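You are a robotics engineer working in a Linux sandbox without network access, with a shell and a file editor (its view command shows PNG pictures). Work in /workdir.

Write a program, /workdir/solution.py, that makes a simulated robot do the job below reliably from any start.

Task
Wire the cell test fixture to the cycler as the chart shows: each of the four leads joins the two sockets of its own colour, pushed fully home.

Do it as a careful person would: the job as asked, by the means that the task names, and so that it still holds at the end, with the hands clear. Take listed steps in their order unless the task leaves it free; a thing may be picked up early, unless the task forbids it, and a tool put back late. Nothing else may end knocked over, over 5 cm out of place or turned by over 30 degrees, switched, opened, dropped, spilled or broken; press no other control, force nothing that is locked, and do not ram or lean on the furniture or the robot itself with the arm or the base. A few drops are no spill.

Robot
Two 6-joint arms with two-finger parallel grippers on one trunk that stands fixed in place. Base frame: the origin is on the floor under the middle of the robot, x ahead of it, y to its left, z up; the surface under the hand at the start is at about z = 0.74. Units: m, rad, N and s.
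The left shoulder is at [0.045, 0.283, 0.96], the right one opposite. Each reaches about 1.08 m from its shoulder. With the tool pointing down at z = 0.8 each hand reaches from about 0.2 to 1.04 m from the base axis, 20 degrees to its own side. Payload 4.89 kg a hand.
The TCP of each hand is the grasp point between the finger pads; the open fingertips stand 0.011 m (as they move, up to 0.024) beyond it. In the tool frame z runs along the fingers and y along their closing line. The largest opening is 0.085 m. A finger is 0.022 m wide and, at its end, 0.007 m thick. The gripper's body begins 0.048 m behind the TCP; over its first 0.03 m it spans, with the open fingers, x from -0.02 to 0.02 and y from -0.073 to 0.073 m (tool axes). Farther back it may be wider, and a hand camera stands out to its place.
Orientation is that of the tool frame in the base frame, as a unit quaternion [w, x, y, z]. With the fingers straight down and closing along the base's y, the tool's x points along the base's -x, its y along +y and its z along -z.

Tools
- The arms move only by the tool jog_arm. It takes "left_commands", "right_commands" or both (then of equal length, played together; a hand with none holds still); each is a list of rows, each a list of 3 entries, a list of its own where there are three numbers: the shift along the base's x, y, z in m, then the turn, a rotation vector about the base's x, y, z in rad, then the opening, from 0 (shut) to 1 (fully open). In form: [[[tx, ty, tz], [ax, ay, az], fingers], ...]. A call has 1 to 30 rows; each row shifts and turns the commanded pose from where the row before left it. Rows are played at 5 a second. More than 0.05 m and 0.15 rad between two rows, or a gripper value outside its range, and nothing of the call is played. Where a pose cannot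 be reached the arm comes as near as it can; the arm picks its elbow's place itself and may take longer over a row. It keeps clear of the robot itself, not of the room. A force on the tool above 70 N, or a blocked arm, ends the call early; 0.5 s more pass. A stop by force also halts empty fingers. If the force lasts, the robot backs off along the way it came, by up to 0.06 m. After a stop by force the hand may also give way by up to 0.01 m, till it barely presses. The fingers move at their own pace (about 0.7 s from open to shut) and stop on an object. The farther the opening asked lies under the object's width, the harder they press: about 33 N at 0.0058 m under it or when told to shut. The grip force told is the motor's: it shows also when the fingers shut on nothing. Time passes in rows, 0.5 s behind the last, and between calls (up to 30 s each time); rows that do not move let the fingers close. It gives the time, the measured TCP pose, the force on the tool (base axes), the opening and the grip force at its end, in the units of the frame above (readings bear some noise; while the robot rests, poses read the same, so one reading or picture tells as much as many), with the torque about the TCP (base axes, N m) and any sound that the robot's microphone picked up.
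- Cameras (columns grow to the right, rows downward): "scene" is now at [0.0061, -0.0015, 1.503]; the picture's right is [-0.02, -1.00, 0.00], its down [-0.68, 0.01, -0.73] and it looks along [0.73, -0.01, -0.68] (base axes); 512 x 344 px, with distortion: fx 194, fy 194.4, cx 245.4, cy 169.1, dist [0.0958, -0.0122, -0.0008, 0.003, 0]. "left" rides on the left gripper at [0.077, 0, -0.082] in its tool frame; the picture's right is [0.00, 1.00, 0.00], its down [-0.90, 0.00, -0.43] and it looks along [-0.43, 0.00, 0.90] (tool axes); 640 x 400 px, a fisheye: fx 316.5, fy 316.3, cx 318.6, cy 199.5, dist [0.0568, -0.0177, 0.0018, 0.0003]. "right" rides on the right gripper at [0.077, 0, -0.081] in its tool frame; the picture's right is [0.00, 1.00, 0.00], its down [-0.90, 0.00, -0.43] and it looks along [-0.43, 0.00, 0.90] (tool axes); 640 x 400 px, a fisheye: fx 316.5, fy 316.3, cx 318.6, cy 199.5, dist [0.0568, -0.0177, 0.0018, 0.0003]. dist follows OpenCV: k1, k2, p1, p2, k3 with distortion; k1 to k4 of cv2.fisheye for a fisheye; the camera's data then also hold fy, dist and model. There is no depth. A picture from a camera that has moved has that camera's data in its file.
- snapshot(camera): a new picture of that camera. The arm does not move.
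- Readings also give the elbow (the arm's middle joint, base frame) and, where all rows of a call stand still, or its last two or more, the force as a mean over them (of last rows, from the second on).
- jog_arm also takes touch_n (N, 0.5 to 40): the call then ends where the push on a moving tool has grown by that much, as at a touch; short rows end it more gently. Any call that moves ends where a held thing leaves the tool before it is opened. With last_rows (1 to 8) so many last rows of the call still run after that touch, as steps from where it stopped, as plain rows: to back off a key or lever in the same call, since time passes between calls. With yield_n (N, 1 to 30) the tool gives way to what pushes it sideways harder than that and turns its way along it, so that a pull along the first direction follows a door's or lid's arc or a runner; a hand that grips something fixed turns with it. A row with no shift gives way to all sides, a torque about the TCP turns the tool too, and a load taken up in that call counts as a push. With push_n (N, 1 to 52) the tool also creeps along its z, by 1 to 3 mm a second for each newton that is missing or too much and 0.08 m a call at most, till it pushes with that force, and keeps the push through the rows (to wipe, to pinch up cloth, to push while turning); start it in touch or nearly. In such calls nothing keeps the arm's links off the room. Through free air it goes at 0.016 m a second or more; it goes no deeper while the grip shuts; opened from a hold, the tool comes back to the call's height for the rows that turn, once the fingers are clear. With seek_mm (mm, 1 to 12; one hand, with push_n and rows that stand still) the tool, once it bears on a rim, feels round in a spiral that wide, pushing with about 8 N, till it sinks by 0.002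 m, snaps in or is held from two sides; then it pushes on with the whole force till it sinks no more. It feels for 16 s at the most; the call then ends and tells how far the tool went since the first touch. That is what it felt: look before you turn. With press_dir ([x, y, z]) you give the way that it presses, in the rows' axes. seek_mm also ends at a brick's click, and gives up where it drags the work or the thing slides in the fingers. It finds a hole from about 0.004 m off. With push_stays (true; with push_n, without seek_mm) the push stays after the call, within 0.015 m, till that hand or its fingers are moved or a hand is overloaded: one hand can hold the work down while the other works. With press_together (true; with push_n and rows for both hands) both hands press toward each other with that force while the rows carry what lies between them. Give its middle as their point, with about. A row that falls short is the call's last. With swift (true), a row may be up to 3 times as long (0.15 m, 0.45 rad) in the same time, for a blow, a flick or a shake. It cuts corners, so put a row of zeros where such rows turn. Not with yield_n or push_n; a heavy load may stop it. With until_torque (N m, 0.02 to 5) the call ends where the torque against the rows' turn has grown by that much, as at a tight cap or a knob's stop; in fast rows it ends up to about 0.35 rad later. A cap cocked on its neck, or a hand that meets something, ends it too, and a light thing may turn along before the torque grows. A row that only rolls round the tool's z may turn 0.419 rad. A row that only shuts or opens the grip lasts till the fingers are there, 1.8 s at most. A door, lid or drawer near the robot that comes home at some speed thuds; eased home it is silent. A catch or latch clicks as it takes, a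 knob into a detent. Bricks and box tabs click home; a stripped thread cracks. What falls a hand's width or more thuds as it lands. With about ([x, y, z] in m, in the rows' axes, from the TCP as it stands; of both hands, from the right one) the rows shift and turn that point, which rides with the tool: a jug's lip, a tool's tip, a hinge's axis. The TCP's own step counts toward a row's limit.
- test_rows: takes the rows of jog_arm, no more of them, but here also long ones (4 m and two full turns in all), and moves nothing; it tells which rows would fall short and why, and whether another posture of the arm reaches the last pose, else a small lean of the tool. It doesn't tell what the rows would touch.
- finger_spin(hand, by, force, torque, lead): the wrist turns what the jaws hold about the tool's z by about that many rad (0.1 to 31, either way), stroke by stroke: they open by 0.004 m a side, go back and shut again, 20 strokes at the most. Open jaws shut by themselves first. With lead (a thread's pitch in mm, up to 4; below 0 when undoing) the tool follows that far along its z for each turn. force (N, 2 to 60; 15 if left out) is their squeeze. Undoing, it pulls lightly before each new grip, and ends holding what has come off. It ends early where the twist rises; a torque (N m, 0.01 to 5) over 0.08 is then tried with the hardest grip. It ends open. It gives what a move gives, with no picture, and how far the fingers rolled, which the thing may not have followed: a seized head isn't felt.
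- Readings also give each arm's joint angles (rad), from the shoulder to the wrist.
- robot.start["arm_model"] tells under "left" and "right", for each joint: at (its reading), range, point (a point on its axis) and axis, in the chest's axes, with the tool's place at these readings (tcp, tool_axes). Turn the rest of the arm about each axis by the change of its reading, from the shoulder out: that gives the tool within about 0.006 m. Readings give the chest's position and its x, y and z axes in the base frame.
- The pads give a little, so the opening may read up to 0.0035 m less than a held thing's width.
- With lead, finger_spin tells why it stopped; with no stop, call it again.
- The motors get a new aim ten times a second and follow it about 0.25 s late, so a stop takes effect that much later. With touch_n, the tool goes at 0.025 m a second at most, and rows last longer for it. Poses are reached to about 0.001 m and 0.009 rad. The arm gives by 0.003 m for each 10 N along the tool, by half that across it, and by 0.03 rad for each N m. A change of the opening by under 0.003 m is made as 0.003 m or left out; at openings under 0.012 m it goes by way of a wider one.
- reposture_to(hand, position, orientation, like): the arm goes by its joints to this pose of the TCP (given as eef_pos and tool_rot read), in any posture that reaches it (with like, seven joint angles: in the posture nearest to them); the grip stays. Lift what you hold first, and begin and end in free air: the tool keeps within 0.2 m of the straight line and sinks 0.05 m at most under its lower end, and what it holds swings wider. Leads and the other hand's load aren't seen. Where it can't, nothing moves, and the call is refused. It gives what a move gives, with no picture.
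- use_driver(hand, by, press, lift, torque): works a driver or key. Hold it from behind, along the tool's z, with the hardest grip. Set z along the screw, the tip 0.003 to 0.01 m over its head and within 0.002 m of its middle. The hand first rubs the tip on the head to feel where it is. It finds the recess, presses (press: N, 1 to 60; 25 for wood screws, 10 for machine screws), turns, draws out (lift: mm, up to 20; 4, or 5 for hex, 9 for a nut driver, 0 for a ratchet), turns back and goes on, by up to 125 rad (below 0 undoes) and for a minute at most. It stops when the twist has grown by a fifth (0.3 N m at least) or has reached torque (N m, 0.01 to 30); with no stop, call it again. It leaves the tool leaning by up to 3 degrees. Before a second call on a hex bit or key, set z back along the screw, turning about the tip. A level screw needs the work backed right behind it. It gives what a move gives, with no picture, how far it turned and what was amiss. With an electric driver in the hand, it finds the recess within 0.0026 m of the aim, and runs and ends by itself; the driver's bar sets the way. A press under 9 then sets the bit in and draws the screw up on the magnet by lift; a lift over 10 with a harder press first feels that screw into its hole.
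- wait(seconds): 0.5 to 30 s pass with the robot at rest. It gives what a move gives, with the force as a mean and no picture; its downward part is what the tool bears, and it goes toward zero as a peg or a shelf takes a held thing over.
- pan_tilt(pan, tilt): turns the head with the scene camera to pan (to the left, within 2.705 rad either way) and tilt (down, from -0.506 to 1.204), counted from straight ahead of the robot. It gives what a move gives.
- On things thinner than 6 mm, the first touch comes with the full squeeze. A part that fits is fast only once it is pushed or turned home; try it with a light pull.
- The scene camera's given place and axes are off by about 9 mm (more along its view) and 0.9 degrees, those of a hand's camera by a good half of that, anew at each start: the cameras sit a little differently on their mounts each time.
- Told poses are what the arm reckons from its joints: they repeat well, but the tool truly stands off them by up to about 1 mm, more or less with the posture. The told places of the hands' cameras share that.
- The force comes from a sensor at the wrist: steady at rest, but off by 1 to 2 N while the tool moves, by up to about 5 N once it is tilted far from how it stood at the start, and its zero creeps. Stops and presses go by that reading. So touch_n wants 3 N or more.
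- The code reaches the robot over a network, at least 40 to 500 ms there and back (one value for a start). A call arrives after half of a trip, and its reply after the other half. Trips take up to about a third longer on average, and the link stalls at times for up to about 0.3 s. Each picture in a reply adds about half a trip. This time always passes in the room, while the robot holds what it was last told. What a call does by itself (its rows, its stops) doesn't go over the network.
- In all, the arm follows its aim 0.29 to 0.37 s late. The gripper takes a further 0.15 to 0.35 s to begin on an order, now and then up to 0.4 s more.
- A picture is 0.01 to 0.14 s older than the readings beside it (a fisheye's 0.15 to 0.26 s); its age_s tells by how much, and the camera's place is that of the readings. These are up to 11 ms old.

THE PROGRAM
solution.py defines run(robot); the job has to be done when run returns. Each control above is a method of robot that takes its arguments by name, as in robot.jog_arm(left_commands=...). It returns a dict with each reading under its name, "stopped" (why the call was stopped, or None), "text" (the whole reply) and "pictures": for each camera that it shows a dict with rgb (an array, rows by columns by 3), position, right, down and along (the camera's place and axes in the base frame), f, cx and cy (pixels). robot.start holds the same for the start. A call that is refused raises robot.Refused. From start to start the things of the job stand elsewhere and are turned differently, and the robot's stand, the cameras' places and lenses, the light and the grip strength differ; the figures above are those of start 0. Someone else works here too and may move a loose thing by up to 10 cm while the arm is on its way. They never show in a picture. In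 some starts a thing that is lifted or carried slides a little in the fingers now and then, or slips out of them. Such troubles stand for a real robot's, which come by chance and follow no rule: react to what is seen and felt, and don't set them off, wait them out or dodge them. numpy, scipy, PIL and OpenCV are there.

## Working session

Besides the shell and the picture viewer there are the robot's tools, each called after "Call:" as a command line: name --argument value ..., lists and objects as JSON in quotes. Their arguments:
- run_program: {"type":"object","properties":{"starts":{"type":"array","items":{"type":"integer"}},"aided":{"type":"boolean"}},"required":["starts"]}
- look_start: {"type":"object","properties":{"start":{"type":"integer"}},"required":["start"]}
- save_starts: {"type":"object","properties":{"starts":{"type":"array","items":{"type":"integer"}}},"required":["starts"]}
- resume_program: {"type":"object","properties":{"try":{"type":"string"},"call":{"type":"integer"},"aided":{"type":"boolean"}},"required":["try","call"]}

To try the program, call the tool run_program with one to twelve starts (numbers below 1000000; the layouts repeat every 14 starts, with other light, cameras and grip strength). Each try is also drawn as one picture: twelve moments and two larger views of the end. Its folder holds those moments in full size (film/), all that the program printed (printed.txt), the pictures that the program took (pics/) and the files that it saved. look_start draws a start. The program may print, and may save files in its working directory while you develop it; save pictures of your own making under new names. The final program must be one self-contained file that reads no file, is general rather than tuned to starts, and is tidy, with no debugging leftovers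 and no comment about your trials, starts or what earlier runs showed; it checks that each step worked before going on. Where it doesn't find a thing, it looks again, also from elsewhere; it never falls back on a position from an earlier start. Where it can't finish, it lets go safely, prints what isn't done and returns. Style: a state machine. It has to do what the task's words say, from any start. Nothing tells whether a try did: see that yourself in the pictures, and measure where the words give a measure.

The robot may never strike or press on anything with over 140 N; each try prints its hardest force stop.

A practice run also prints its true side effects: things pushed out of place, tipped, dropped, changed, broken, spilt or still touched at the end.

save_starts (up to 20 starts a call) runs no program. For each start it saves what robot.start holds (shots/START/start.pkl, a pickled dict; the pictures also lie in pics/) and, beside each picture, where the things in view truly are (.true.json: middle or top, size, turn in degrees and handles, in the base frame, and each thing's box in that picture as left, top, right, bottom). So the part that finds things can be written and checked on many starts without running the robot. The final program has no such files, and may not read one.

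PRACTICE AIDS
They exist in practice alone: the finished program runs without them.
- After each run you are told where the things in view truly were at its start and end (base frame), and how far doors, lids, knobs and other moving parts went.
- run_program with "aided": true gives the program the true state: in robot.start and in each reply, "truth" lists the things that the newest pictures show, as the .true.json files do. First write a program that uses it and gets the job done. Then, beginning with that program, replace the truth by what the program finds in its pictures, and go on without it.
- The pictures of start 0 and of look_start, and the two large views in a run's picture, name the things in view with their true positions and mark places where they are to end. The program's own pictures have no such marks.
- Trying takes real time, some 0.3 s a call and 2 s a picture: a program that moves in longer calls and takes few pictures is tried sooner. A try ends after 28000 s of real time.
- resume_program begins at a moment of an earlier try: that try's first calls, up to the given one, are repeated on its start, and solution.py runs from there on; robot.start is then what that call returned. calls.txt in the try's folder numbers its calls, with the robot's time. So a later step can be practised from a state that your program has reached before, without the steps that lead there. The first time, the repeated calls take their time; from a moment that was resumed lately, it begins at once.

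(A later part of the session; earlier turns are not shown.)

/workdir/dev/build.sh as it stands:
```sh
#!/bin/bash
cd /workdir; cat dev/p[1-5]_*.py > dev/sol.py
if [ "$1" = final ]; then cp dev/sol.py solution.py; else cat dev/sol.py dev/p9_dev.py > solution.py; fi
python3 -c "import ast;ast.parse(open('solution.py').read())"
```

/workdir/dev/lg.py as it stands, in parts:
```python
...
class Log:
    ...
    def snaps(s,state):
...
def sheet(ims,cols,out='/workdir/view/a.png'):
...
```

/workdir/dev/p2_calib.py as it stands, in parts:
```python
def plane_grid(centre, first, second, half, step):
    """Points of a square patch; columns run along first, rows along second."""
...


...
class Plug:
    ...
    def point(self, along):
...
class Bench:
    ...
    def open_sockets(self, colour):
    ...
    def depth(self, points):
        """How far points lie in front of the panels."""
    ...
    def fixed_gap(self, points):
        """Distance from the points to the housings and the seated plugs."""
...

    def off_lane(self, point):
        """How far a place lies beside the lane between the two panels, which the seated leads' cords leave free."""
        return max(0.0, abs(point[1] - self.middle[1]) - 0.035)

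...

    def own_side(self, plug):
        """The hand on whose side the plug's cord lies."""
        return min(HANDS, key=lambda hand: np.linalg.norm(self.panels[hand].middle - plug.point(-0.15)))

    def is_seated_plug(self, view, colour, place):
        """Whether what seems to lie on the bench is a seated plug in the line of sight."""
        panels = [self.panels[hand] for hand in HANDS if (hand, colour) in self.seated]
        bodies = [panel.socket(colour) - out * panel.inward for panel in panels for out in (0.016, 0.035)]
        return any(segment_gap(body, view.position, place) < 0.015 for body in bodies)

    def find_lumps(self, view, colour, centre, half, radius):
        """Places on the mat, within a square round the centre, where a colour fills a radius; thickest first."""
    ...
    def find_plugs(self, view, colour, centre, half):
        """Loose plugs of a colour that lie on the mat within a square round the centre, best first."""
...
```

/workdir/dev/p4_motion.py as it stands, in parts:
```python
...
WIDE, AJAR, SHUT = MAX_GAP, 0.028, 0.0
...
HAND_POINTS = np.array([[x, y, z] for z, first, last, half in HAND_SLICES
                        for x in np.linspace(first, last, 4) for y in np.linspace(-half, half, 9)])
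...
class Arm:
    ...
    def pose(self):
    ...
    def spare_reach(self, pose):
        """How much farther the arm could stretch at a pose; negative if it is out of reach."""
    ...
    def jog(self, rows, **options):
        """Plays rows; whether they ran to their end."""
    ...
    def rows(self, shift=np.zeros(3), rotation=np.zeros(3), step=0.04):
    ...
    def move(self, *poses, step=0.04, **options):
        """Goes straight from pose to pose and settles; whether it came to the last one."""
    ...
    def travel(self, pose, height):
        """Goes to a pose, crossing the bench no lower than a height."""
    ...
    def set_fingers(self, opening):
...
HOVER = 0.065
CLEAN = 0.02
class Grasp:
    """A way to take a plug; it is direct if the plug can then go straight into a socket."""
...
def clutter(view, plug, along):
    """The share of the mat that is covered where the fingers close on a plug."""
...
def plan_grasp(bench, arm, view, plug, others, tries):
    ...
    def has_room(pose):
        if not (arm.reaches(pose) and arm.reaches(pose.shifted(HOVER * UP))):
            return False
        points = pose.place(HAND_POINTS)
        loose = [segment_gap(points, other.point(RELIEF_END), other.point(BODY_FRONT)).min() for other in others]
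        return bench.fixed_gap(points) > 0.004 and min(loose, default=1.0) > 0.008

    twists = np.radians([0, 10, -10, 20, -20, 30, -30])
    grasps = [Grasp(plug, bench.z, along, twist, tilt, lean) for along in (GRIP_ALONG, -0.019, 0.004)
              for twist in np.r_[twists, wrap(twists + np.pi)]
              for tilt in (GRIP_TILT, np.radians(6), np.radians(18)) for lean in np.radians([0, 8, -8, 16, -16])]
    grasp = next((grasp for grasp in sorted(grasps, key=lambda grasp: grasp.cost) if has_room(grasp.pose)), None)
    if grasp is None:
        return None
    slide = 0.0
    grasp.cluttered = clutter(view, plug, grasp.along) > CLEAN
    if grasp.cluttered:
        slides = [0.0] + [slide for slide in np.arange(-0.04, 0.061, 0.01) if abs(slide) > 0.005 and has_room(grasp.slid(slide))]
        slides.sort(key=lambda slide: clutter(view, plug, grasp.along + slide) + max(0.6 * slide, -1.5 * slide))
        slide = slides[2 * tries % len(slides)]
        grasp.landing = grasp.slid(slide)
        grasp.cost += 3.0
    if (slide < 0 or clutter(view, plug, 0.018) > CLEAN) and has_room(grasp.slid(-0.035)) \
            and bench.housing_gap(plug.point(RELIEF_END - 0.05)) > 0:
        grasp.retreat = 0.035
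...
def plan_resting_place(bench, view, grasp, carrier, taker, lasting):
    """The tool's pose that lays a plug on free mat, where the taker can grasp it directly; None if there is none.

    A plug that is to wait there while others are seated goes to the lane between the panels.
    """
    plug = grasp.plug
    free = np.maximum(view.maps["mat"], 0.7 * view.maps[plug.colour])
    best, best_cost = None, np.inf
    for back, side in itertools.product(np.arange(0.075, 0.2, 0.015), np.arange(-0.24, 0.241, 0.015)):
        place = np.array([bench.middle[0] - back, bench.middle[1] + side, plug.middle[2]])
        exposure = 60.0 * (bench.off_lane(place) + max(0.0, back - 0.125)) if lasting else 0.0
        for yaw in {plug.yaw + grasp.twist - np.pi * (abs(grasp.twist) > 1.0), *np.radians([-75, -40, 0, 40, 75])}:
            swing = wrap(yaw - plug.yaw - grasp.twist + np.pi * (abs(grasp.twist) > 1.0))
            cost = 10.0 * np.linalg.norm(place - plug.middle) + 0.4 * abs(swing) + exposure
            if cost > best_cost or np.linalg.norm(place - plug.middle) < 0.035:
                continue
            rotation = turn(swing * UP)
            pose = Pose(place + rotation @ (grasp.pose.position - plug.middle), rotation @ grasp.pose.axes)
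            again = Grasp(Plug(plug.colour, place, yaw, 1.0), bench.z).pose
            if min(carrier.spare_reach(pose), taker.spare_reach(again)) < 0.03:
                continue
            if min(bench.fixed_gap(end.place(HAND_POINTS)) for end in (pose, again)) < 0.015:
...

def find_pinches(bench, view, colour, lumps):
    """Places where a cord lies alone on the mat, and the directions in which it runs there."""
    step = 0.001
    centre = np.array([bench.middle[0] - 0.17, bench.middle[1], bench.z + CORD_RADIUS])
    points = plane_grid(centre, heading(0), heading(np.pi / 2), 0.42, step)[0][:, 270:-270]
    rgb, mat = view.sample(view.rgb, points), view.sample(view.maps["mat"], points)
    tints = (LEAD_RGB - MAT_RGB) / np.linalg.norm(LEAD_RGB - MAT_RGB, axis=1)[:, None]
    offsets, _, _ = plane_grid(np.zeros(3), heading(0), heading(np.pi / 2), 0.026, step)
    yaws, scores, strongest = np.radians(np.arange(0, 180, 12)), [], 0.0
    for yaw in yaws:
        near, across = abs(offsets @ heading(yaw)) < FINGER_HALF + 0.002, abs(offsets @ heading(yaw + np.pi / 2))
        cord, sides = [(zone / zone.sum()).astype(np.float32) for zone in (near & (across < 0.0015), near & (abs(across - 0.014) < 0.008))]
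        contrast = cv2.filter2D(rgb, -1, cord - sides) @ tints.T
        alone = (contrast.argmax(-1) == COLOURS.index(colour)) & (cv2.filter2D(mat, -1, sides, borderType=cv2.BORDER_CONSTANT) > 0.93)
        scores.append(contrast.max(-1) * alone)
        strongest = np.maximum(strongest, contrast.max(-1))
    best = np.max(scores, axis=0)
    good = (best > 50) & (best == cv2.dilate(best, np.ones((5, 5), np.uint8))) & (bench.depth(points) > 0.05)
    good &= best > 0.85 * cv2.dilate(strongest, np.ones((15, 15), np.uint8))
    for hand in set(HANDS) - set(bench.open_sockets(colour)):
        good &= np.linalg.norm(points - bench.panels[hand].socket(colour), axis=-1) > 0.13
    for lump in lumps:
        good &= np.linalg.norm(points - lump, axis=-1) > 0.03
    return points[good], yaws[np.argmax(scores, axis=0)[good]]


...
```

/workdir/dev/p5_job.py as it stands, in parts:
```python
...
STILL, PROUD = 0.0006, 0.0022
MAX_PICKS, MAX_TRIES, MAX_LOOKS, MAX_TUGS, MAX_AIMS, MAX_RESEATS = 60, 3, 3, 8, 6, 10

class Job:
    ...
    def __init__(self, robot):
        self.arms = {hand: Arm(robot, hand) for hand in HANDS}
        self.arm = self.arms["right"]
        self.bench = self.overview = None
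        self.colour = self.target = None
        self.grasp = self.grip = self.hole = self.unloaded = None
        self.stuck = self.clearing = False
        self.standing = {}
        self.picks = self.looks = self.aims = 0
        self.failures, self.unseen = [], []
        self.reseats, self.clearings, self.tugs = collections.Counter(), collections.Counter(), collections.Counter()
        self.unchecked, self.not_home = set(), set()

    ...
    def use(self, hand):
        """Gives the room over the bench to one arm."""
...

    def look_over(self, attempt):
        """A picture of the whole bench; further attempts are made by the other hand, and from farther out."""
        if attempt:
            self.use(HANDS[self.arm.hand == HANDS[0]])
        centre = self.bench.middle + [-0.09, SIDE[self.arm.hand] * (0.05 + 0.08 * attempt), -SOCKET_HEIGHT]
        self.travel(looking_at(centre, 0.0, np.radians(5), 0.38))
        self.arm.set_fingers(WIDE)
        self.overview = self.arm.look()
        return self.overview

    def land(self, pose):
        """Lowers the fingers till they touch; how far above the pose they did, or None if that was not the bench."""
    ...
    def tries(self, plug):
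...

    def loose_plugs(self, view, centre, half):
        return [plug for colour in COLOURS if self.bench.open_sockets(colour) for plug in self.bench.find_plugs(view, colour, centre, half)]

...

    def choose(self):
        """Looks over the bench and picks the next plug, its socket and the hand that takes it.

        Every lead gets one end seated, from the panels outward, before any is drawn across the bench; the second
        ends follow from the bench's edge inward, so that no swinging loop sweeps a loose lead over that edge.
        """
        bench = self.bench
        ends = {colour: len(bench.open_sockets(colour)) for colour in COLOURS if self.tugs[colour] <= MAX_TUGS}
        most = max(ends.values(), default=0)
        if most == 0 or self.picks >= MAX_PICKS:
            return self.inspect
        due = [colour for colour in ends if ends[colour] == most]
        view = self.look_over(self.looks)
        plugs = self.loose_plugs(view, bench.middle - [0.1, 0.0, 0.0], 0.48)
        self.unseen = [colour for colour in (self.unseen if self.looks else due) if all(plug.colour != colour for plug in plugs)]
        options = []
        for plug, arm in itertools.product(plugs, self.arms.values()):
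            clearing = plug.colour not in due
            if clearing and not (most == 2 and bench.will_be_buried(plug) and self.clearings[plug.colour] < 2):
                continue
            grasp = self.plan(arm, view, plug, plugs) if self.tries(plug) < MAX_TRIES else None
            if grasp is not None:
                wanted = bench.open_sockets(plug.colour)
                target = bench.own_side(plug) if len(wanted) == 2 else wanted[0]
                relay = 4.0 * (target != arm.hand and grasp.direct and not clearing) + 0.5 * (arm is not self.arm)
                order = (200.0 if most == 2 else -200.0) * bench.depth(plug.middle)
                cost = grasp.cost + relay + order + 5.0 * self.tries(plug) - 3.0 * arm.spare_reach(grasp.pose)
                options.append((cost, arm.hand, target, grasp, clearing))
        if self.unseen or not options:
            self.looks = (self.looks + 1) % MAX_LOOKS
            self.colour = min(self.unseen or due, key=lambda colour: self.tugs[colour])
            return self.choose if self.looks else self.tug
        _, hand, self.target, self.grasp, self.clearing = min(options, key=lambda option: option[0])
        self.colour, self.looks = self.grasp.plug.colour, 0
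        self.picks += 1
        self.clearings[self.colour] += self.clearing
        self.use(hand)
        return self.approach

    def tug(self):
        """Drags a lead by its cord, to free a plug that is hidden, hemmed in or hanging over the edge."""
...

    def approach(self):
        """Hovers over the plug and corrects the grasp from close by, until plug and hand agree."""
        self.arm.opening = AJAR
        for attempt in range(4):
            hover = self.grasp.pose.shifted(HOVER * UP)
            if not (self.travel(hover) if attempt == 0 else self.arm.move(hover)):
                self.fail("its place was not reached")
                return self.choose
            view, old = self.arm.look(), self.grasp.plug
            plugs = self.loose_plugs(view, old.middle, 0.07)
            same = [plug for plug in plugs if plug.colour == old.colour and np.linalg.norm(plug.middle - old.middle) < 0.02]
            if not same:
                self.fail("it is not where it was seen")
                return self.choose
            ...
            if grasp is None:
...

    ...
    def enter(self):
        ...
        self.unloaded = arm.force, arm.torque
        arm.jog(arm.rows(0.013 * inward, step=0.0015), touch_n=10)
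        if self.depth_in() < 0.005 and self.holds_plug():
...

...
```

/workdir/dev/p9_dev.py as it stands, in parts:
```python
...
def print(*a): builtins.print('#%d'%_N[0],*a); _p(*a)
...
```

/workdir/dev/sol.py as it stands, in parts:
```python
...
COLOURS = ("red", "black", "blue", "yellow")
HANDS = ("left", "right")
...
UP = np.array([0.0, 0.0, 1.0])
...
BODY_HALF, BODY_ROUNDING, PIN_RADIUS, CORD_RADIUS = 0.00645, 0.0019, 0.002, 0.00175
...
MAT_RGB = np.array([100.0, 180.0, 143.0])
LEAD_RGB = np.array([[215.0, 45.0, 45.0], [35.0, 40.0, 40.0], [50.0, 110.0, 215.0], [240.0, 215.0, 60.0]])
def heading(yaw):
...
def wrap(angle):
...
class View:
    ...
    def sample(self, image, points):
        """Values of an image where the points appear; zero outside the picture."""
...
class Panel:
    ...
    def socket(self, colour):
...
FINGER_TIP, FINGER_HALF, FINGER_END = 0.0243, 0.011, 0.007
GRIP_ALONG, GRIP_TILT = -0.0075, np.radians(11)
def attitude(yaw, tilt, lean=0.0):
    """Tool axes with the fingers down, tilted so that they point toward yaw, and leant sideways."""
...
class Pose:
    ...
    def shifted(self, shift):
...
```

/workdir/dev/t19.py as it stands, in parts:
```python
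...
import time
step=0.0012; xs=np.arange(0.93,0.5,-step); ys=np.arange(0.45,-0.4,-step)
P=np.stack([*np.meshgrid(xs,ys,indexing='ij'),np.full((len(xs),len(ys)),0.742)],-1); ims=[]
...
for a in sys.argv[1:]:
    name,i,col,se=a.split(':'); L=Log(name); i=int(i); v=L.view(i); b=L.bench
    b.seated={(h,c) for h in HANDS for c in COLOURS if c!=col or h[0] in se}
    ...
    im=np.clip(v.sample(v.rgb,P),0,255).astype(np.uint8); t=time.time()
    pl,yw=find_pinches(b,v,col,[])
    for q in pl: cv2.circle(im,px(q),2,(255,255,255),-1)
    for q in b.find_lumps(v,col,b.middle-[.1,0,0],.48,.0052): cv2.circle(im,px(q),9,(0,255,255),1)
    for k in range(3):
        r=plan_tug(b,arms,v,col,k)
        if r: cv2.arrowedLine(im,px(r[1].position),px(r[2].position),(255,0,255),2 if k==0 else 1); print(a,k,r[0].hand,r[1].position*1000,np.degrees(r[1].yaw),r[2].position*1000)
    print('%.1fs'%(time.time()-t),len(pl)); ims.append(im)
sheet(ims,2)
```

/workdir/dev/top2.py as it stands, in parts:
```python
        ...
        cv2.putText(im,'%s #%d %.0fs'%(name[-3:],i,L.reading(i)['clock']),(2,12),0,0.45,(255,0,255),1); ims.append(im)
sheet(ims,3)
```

View /workdir/view/a.png

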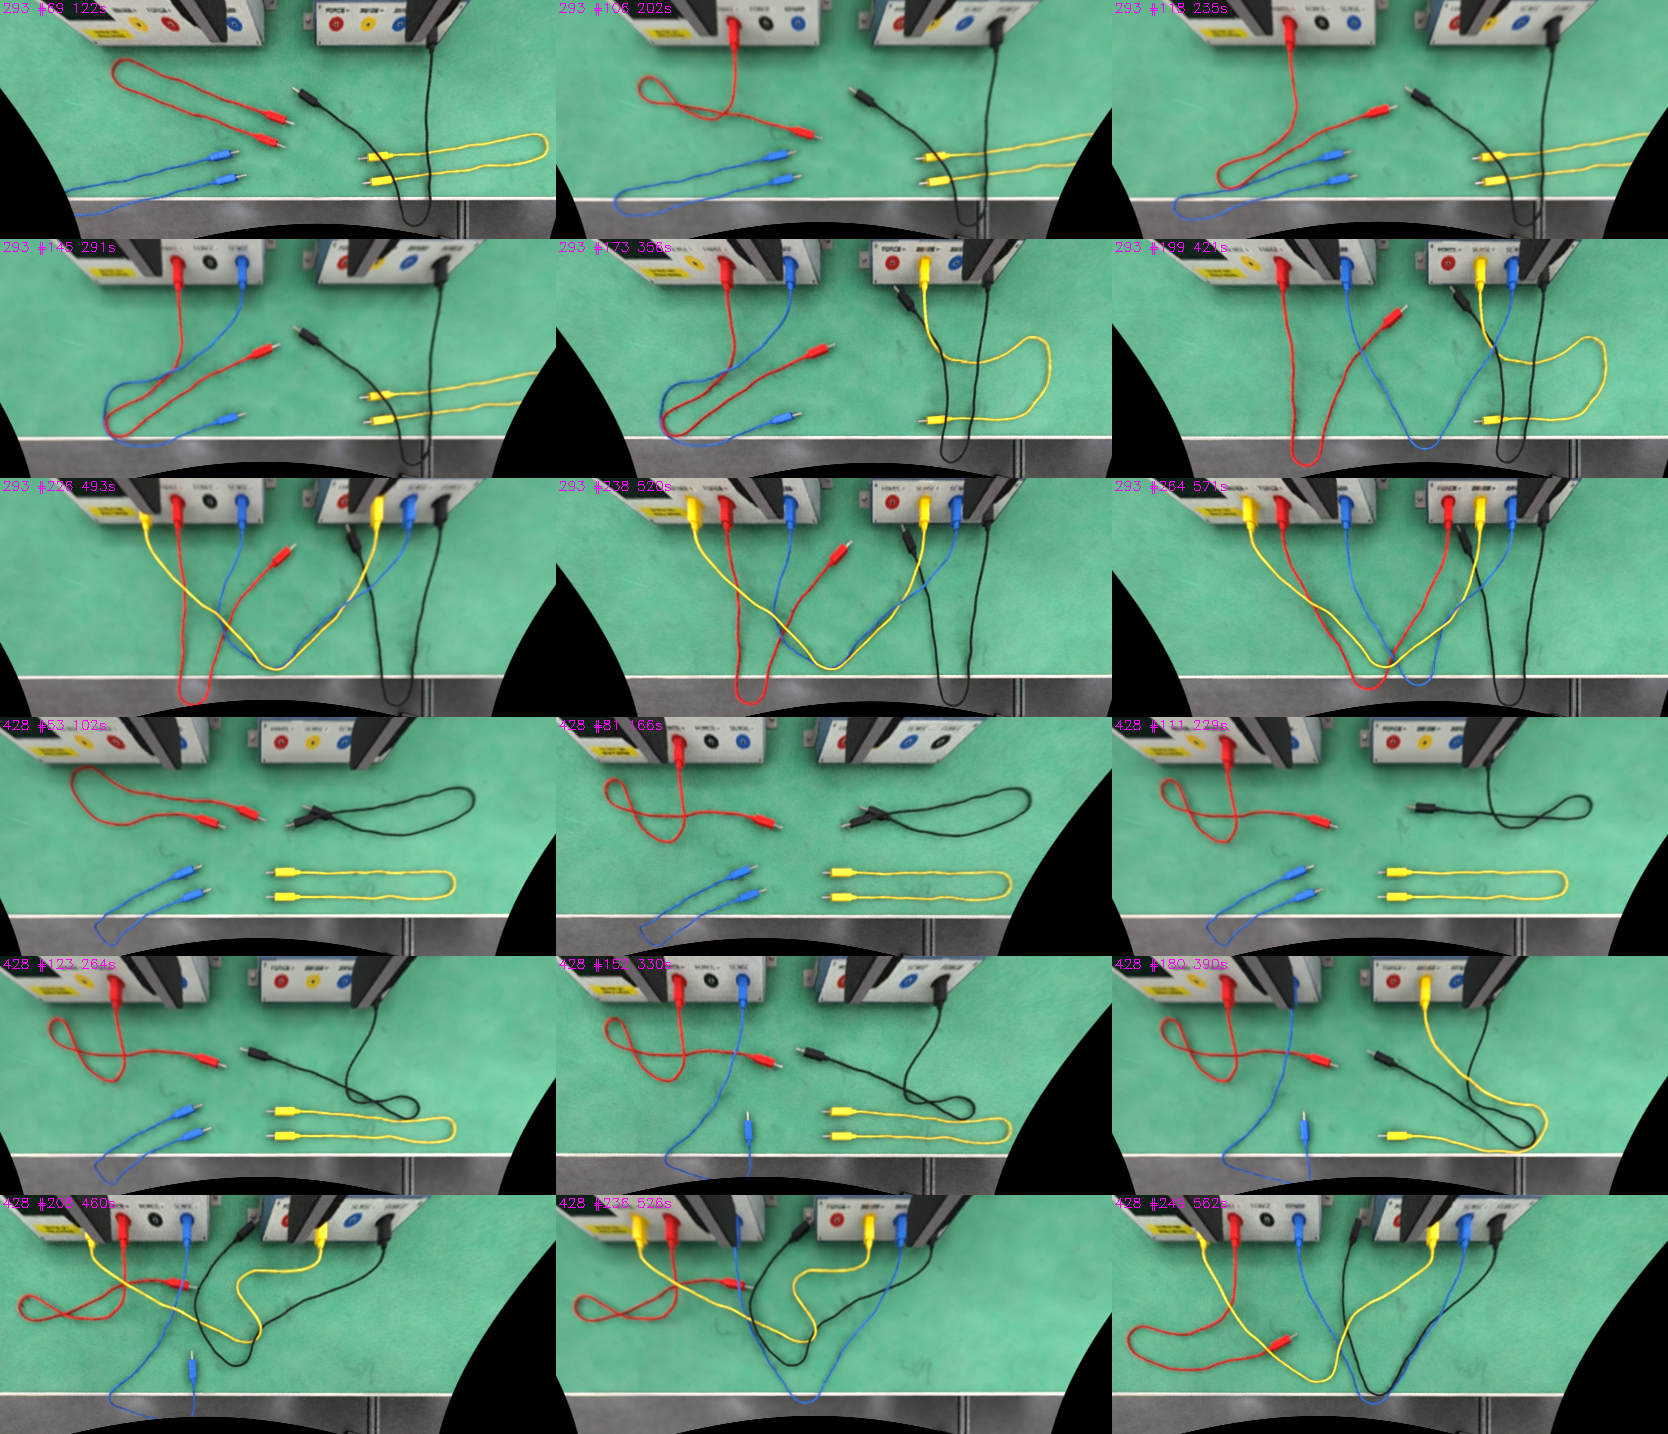

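```bash
cd /workdir/dev
python3 - <<'EOF'
p='p2_calib.py'; s=open(p).read()
a=s.index('    def off_lane(self, point):'); b=s.index('    def own_side(self, plug):')
s=s[:a]+'''    def crowding(self, point):
        """How far a place lies within the strips before the panels where seated plugs and their cords hang."""
        return max(0.0, min(0.13 - self.depth(point), abs(point[1] - self.middle[1]) - 0.035))

'''+s[b:]
open(p,'w').write(s)

p='p4_motion.py'; s=open(p).read()
s=s.replace('''    A plug that is to wait there while others are seated goes to the lane between the panels.
''','''    A plug that is to wait there while others are seated goes where it will not be crowded.
''')
s=s.replace("exposure = 60.0 * (bench.off_lane(place) + max(0.0, back - 0.125)) if lasting else 0.0","crowding = 100.0 * bench.crowding(place) if lasting else 0.0").replace("+ exposure","+ crowding")
s=s.replace('''    grasps = [Grasp(plug, bench.z, along, twist, tilt, lean) for along in (GRIP_ALONG, -0.019, 0.004)
              for twist in np.r_[twists, wrap(twists + np.pi)]
              for tilt in (GRIP_TILT, np.radians(6), np.radians(18)) for lean in np.radians([0, 8, -8, 16, -16])]
''','''    cluttered = {along: clutter(view, plug, along) > CLEAN for along in (GRIP_ALONG, -0.019, 0.004)}
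    grasps = [Grasp(plug, bench.z, along, twist, tilt, lean) for along in cluttered
              for twist in np.r_[twists, wrap(twists + np.pi)] for tilt in (GRIP_TILT, np.radians(6), np.radians(18))
              for lean in np.radians([0] if cluttered[along] else [0, 8, -8, 16, -16])]
''')
s=s.replace("    grasp.cluttered = clutter(view, plug, grasp.along) > CLEAN\n","    grasp.cluttered = cluttered[grasp.along]\n")
a=s.index('def find_pinches(')
s=s[:a]+'''def find_pinches(bench, view, colour):
    """Places where a cord lies on the mat with room for the fingers, each as (place, direction, clutter near it)."""
    step = 0.001
    centre = np.array([bench.middle[0] - 0.17, bench.middle[1], bench.z + CORD_RADIUS])
    points = plane_grid(centre, heading(0), heading(np.pi / 2), 0.42, step)[0][:, 270:-270]
    rgb, mat = view.sample(view.rgb, points), view.sample(view.maps["mat"], points)
    tints = (LEAD_RGB - MAT_RGB) / np.linalg.norm(LEAD_RGB - MAT_RGB, axis=1)[:, None]
    offsets, _, _ = plane_grid(np.zeros(3), heading(0), heading(np.pi / 2), 0.036, step)
    yaws, scores, clutters, strongest = np.radians(np.arange(0, 180, 12)), [], [], 0.0
    for yaw in yaws:
        a, b = abs(offsets @ heading(yaw)), abs(offsets @ heading(yaw + np.pi / 2))
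        zones = (a < 0.013) & (b < 0.0015), (a < 0.013) & (b > 0.006) & (b < 0.022), (a < 0.02) & (b > 0.008) & (b < 0.03)
        cord, sides, around = [(zone / zone.sum()).astype(np.float32) for zone in zones]
        contrast = cv2.filter2D(rgb, -1, cord - sides) @ tints.T
        room = cv2.filter2D(mat, -1, sides, borderType=cv2.BORDER_CONSTANT) > 0.95
        scores.append(contrast.max(-1) * (contrast.argmax(-1) == COLOURS.index(colour)) * room)
        clutters.append(1.0 - cv2.filter2D(mat, -1, around))
        strongest = np.maximum(strongest, contrast.max(-1))
    best, which = np.max(scores, axis=0), np.argmax(scores, axis=0)
    good = (best > 50) & (best == cv2.dilate(best, np.ones((5, 5), np.uint8))) & (bench.depth(points) > 0.05)
    good &= best > 0.85 * cv2.dilate(strongest, np.ones((15, 15), np.uint8))
    for hand in set(HANDS) - set(bench.open_sockets(colour)):
        good &= np.linalg.norm(points - bench.panels[hand].socket(colour), axis=-1) > 0.13
    return [(points[row, column], yaws[which[row, column]], clutters[which[row, column]][row, column])
            for row, column in np.argwhere(good)]


def plan_tug(bench, arms, view, colour, plug, earlier):
    """How to drag a lead by its cord, so that a plug that cannot be grasped comes to lie on free mat.

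    If that plug was not made out, it is a lump of the lead's colour or, failing that, hangs over the bench's edge.
    Returns (arm, pose of the pinch, pose at the drag's end), or None. Places pinched earlier are shunned.
    """
    pinches = find_pinches(bench, view, colour)
    if not pinches:
        return None
    lumps = [lump for lump in bench.find_lumps(view, colour, bench.middle - [0.1, 0.0, 0.0], 0.48, 0.0052)
             if not bench.is_seated_plug(view, colour, lump)]
    outermost = max((place for place, _, _ in pinches), key=bench.depth)
    source = plug.middle if plug else lumps[0] if lumps else outermost - [0.1, 0.0, 0.0]

    def pinch_cost(pinch):
        place, yaw, near = pinch
        distance, aside = np.linalg.norm(place - source), abs((place - source) @ heading(yaw + np.pi / 2))
        repeats = sum(np.linalg.norm(place - other) < 0.025 for other in earlier)
        return 10.0 * distance + 20.0 * aside + 40.0 * near + 2.0 * repeats + 100.0 * (distance < 0.045)

    free = np.maximum(view.maps["mat"], view.maps[colour])
    goals = [np.array([bench.middle[0] - back, bench.middle[1] + side, source[2]])
             for back in np.arange(0.11, 0.21, 0.015) for side in np.arange(-0.28, 0.281, 0.02)]
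    covers = [1.0 - view.sample(free, plane_grid(goal, heading(0), heading(np.pi / 2), 0.03, 0.002)[0]).mean() for goal in goals]
    for place, yaw, _ in sorted(pinches, key=pinch_cost):
        pull = (place - source) / np.linalg.norm(place - source)
        costs = [10.0 * np.linalg.norm(goal - source) + 15.0 * np.linalg.norm(np.cross(goal - source, pull))
                 + 20.0 * cover + 40.0 * bench.crowding(goal) + 100.0 * ((goal - source) @ pull < 0.05)
                 for goal, cover in zip(goals, covers)]
        options = []
        for arm, axes in itertools.product(arms, (attitude(yaw, 0.0), attitude(yaw + np.pi, 0.0))):
            pinch = Pose([place[0], place[1], bench.z + FINGER_TIP + 0.001], axes)
            end = pinch.shifted(goals[np.argmin(costs)] - source)
            reach = min(arm.spare_reach(pose.shifted(rise * UP)) for pose in (pinch, end) for rise in (0.0, HOVER))
            if reach > 0.02 and min(bench.fixed_gap(pose.place(HAND_POINTS)) for pose in (pinch, end)) > 0.008:
                options.append((abs(pinch.yaw) - 5.0 * reach, arm, pinch, end))
        if options:
            return min(options, key=lambda option: option[0])[1:]
    return None
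'''
open(p,'w').write(s)

p='p5_job.py'; s=open(p).read()
s=s.replace("MAX_PICKS, MAX_TRIES, MAX_LOOKS, MAX_TUGS, MAX_AIMS, MAX_RESEATS = 60, 3, 3, 8, 6, 10","MAX_PICKS, MAX_LOOKS, MAX_TUGS, MAX_AIMS, MAX_RESEATS = 60, 3, 10, 6, 10")
s=s.replace("        self.colour = self.target = None\n","        self.colour = self.target = self.plug = None\n")
s=s.replace('''        self.failures, self.unseen = [], []
''','''        self.failures, self.unseen, self.pinches = [], [], []
''')
a=s.index('    def choose(self):'); b=s.index('    def approach(self):')
s=s[:a]+'''    def choose(self):
        """Looks over the bench and decides on the next plug, its socket and the hand that takes it.

        Every lead gets one end seated, from the panels outward, before any is drawn across the bench. The second
        ends follow from the bench's edge inward, so that no swinging loop sweeps a loose plug over that edge;
        one that would be hemmed in while it waits is moved away from the panel beforehand.
        """
        bench = self.bench
        ends = {colour: len(bench.open_sockets(colour)) for colour in COLOURS if self.tugs[colour] < MAX_TUGS}
        most = max(ends.values(), default=0)
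        if most == 0 or self.picks >= MAX_PICKS:
            return self.inspect
        view = self.look_over(self.looks)
        plugs = self.loose_plugs(view, bench.middle - [0.1, 0.0, 0.0], 0.48)
        due = [colour for colour in ends if ends[colour] == most]
        self.unseen = [colour for colour in (self.unseen if self.looks else due) if all(plug.colour != colour for plug in plugs)]
        if self.unseen:
            self.colour, self.plug, self.looks = self.unseen[0], None, (self.looks + 1) % MAX_LOOKS
            return self.choose if self.looks else self.tug
        must_wait = most == 2 or any(bench.depth(plug.middle) > 0.17 for plug in plugs)
        options = []
        for plug in plugs:
            crowded = ends.get(plug.colour) == 1 and bench.crowding(plug.middle) > 0.03 and self.clearings[plug.colour] < 2
            if crowded or plug.colour in due:
                rank = -100.0 if crowded else (60.0 if most == 2 else -200.0) * bench.depth(plug.middle)
                cost, hand, grasp = self.best_way(view, plug, plugs, crowded and must_wait)
                options.append((rank + cost, plug, hand, grasp, crowded and must_wait))
        _, self.plug, hand, self.grasp, self.clearing = min(options, key=lambda option: option[0])
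        self.colour, self.target, self.looks = self.plug.colour, bench.socket_for(self.plug), 0
        self.clearings[self.colour] += self.clearing
        if self.grasp is None:
            return self.tug
        self.picks += 1
        self.use(hand)
        return self.approach

    def tug(self):
        """Drags a lead by its cord, to free a plug that is hidden, hemmed in or hanging over the edge."""
        print(f"{self.colour} plug: it does not lie free, so it is drawn out by its cord")
        self.tugs[self.colour] += 1
        view = self.overview if self.plug else self.look_over(0)
        plan = plan_tug(self.bench, self.arms.values(), view, self.colour, self.plug, self.pinches)
        if plan is None:
            self.use(self.other_hand())
            return self.choose
        arm, pinch, end = plan
        self.use(arm.hand)
        self.pinches.append(pinch.place([0.0, 0.0, FINGER_TIP]))
        self.unchecked = set(self.bench.seated)
        arm.opening = AJAR
        if self.travel(pinch.shifted(HOVER * UP)) and self.land(pinch) is not None:
            arm.jog(arm.rows(0.001 * UP))
            arm.set_fingers(SHUT)
            arm.move(arm.pose.shifted(0.025 * UP), end.shifted(0.025 * UP), end.shifted(0.012 * UP), step=0.01, touch_n=6)
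            arm.set_fingers(AJAR)
        return self.choose

'''+s[b:]
s=s.replace('''            self.use(HANDS[self.arm.hand == HANDS[0]])
''','''            self.use(self.other_hand())
''')
s=s.replace('''    def look_over(self, attempt):''','''    def other_hand(self):
        return next(hand for hand in HANDS if hand != self.arm.hand)

    def look_over(self, attempt):''')
s=s.replace('''    def loose_plugs(self, view, centre, half):''','''    def best_way(self, view, plug, plugs, clearing):
        """The cheapest way to deal with a plug, as (cost, hand, grasp); without a grasp it is drawn out by its cord."""
        target, loose_lead = self.bench.socket_for(plug), len(self.bench.open_sockets(plug.colour)) == 2
        ways = [(11.0 + 2.0 * self.tugs[plug.colour], None, None)]
        for arm in self.arms.values():
            grasp = self.plan(arm, view, plug, plugs)
            if grasp is not None:
                relay = not (grasp.direct and arm.hand == target) and not clearing
                cost = grasp.cost + 4.0 * relay * (grasp.direct + loose_lead) + 5.0 * self.tries(plug)
                ways.append((cost + 0.5 * (arm is not self.arm) - 3.0 * arm.spare_reach(grasp.pose), arm.hand, grasp))
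        return min(ways, key=lambda way: way[0])

    def loose_plugs(self, view, centre, half):''')
open(p,'w').write(s)

p='p2_calib.py'; s=open(p).read()
a=s.index('    def own_side(self, plug):'); b=s.index('    def is_seated_plug(')
s=s[:a]+'''    def socket_for(self, plug):
        """The hand whose panel takes a plug: where its socket is open, and best on the side where its cord lies."""
        return min(self.open_sockets(plug.colour), key=lambda hand: np.linalg.norm(self.panels[hand].middle - plug.point(-0.15)))

'''+s[b:]
open(p,'w').write(s)
EOF
grep -n "direct + loose" p5_job.py; ./build.sh; python3 - <<'EOF'
s=open('/workdir/dev/t19.py').read()
s=s.replace("pl,yw=find_pinches(b,v,col,[])","pl=[q[0] for q in find_pinches(b,v,col)]; F=b.find_plugs(v,col,b.middle-[.1,0,0],.48); E=[]")
s=s.replace("for k in range(3):","for k in range(2):").replace("r=plan_tug(b,arms,v,col,k)","r=plan_tug(b,arms,v,col,F[0] if F else None,E); E+=[r[1].place([0,0,FINGER_TIP])] if r else []")
s=s.replace("i=int(i);","i=min([j for j,*_ in L.snaps('choose')],key=lambda j:abs(j-int(i)));").replace("step=0.0012","step=0.0015").replace("sheet(ims,2)","sheet(ims,3)")
open('/workdir/dev/t19.py','w').write(s)
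EOF
python3 t19.py 016_start281:248:red:l 016_start281:164:red:l 016_start281:405:black:r 016_start293:264:black:r 016_start293:173:black:r 016_start428:280:black:r 015_start288:246:red:l 015_start283:252:black:r 016_start289:163:black:- 013_start147:274:yellow:r 013_start143:207:yellow:- 015_start287:240:red:l | grep -v " 1 " | cut -c1-110
```

```text
97:                cost = grasp.cost + 4.0 * relay * (grasp.direct + loose_lead) + 5.0 * self.tries(plug)
016_start281:248:red:l 0 left [637.8 182.  765. ] -11.999999999999977 [562.8 146.5 765. ]
3.9s 28
016_start281:164:red:l 0 left [655.8 211.  765. ] -24.000000000000046 [552.3 222.5 765. ]
4.1s 36
016_start281:405:black:r 0 left [737.8 184.  765. ] 59.99999999999999 [707.8  99.  765. ]
3.5s 13
016_start293:264:black:r 0 right [ 694.3 -153.5  765.7] 12.0 [ 551.8 -206.   765.7]
3.4s 30
016_start293:173:black:r 0 right [ 736.3 -169.5  765.7] 24.0 [ 634.3 -184.5  765.7]
3.5s 22
016_start428:280:black:r 0 left [766.8 103.6 764.9] -0.0 [629.8 142.6 764.9]
3.6s 13
015_start288:246:red:l 0 left [708.3 327.6 765.2] -72.00000000000003 [668.8 388.1 765.2]
3.7s 26
015_start283:252:black:r 0 right [ 756.4 -120.   765.4] 48.00000000000001 [ 717.9 -186.   765.4]
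3.6s 28
4.2s 25
013_start147:274:yellow:r 0 right [ 614.2 -222.5  765.2] -36.000000000000014 [ 683.7 -244.5  765.2]
3.9s 38
013_start143:207:yellow:- 0 right [ 696.3 -218.2  765.1] 84.0 [ 675.3 -290.2  765.1]
3.6s 44
015_start287:240:red:l 0 left [723.3  97.7 765.7] -72.00000000000003 [649.3 201.2 765.7]
3.8s 49
```

View /workdir/view/a.png

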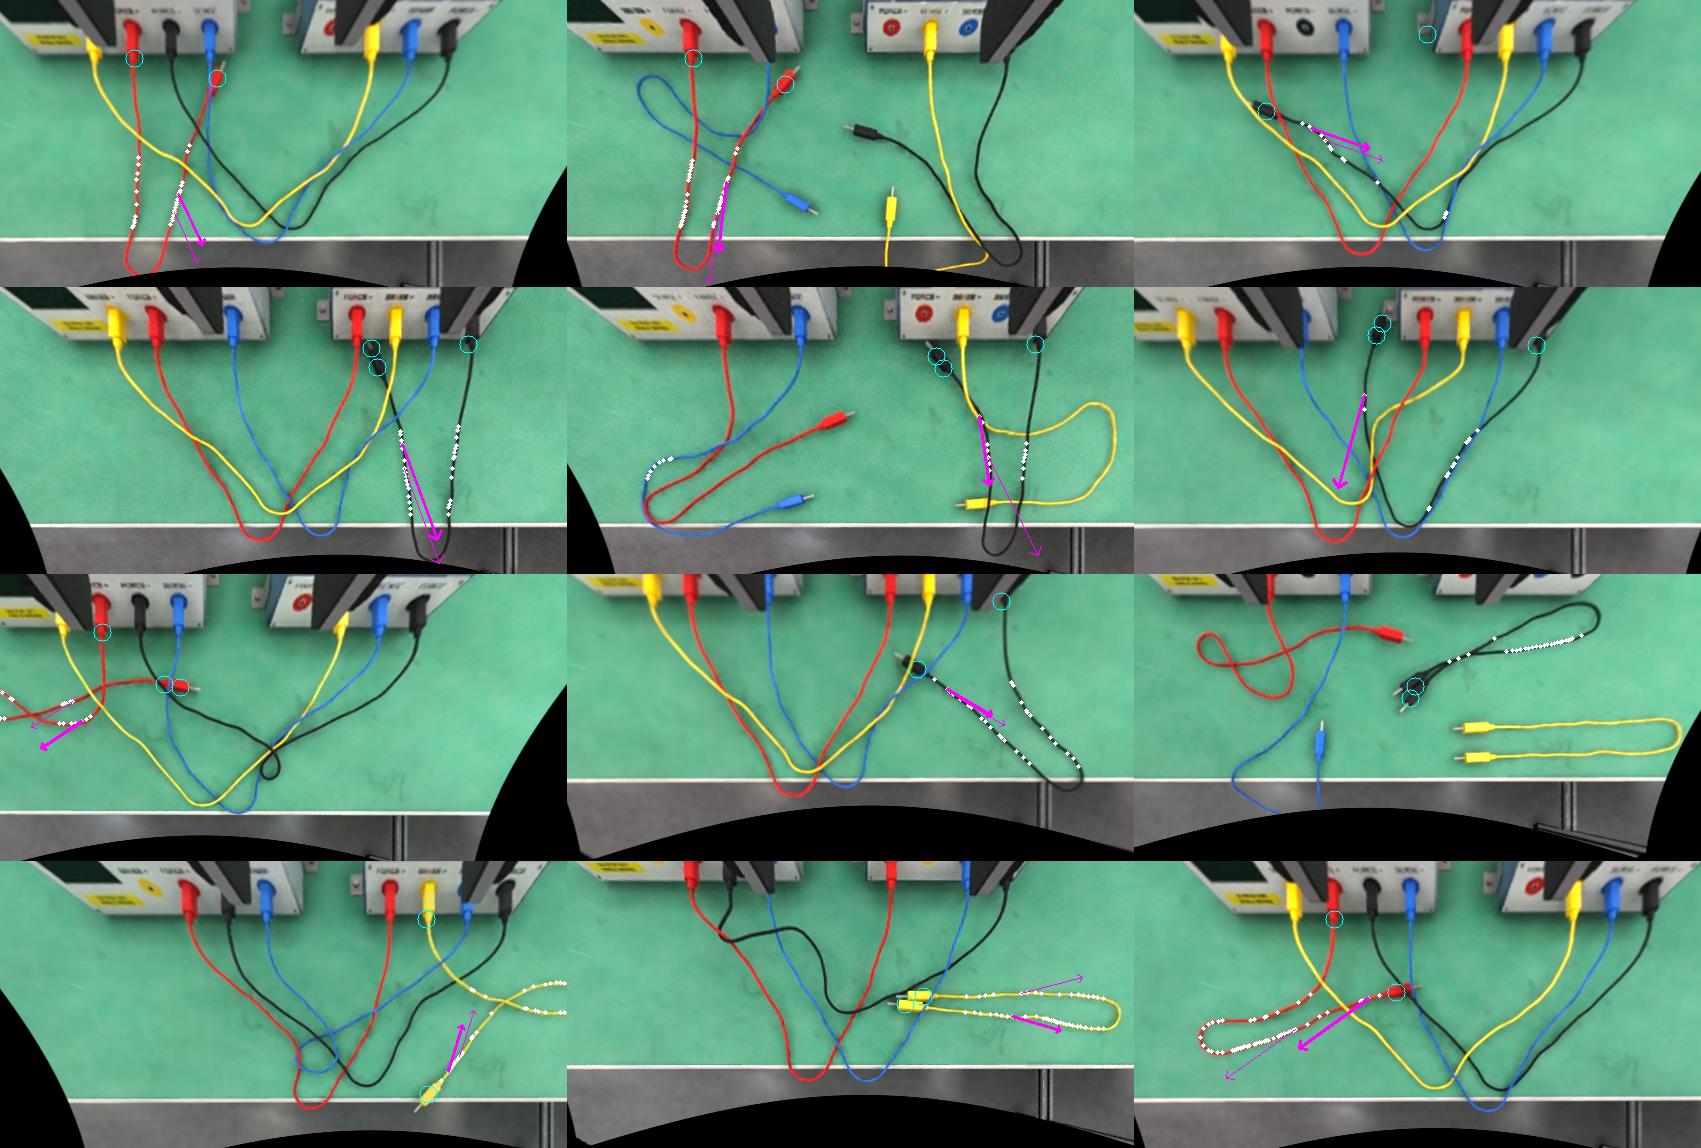

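```bash
cd /workdir && wc -l dev/p*.py && ls runs | tail -20
```

```text
  193 dev/p1_vision.py
  218 dev/p2_calib.py
  220 dev/p3_held.py
  288 dev/p4_motion.py
  442 dev/p5_job.py
   40 dev/p9_dev.py
 1401 total
012_start145
012_start146
013_start142
013_start143
013_start147
013_start148
013_start150
013_start151
013_start152
013_start153
014_start283
014_start288
015_start283
015_start287
015_start288
015_start290
016_start281
016_start289
016_start293
016_start428
```

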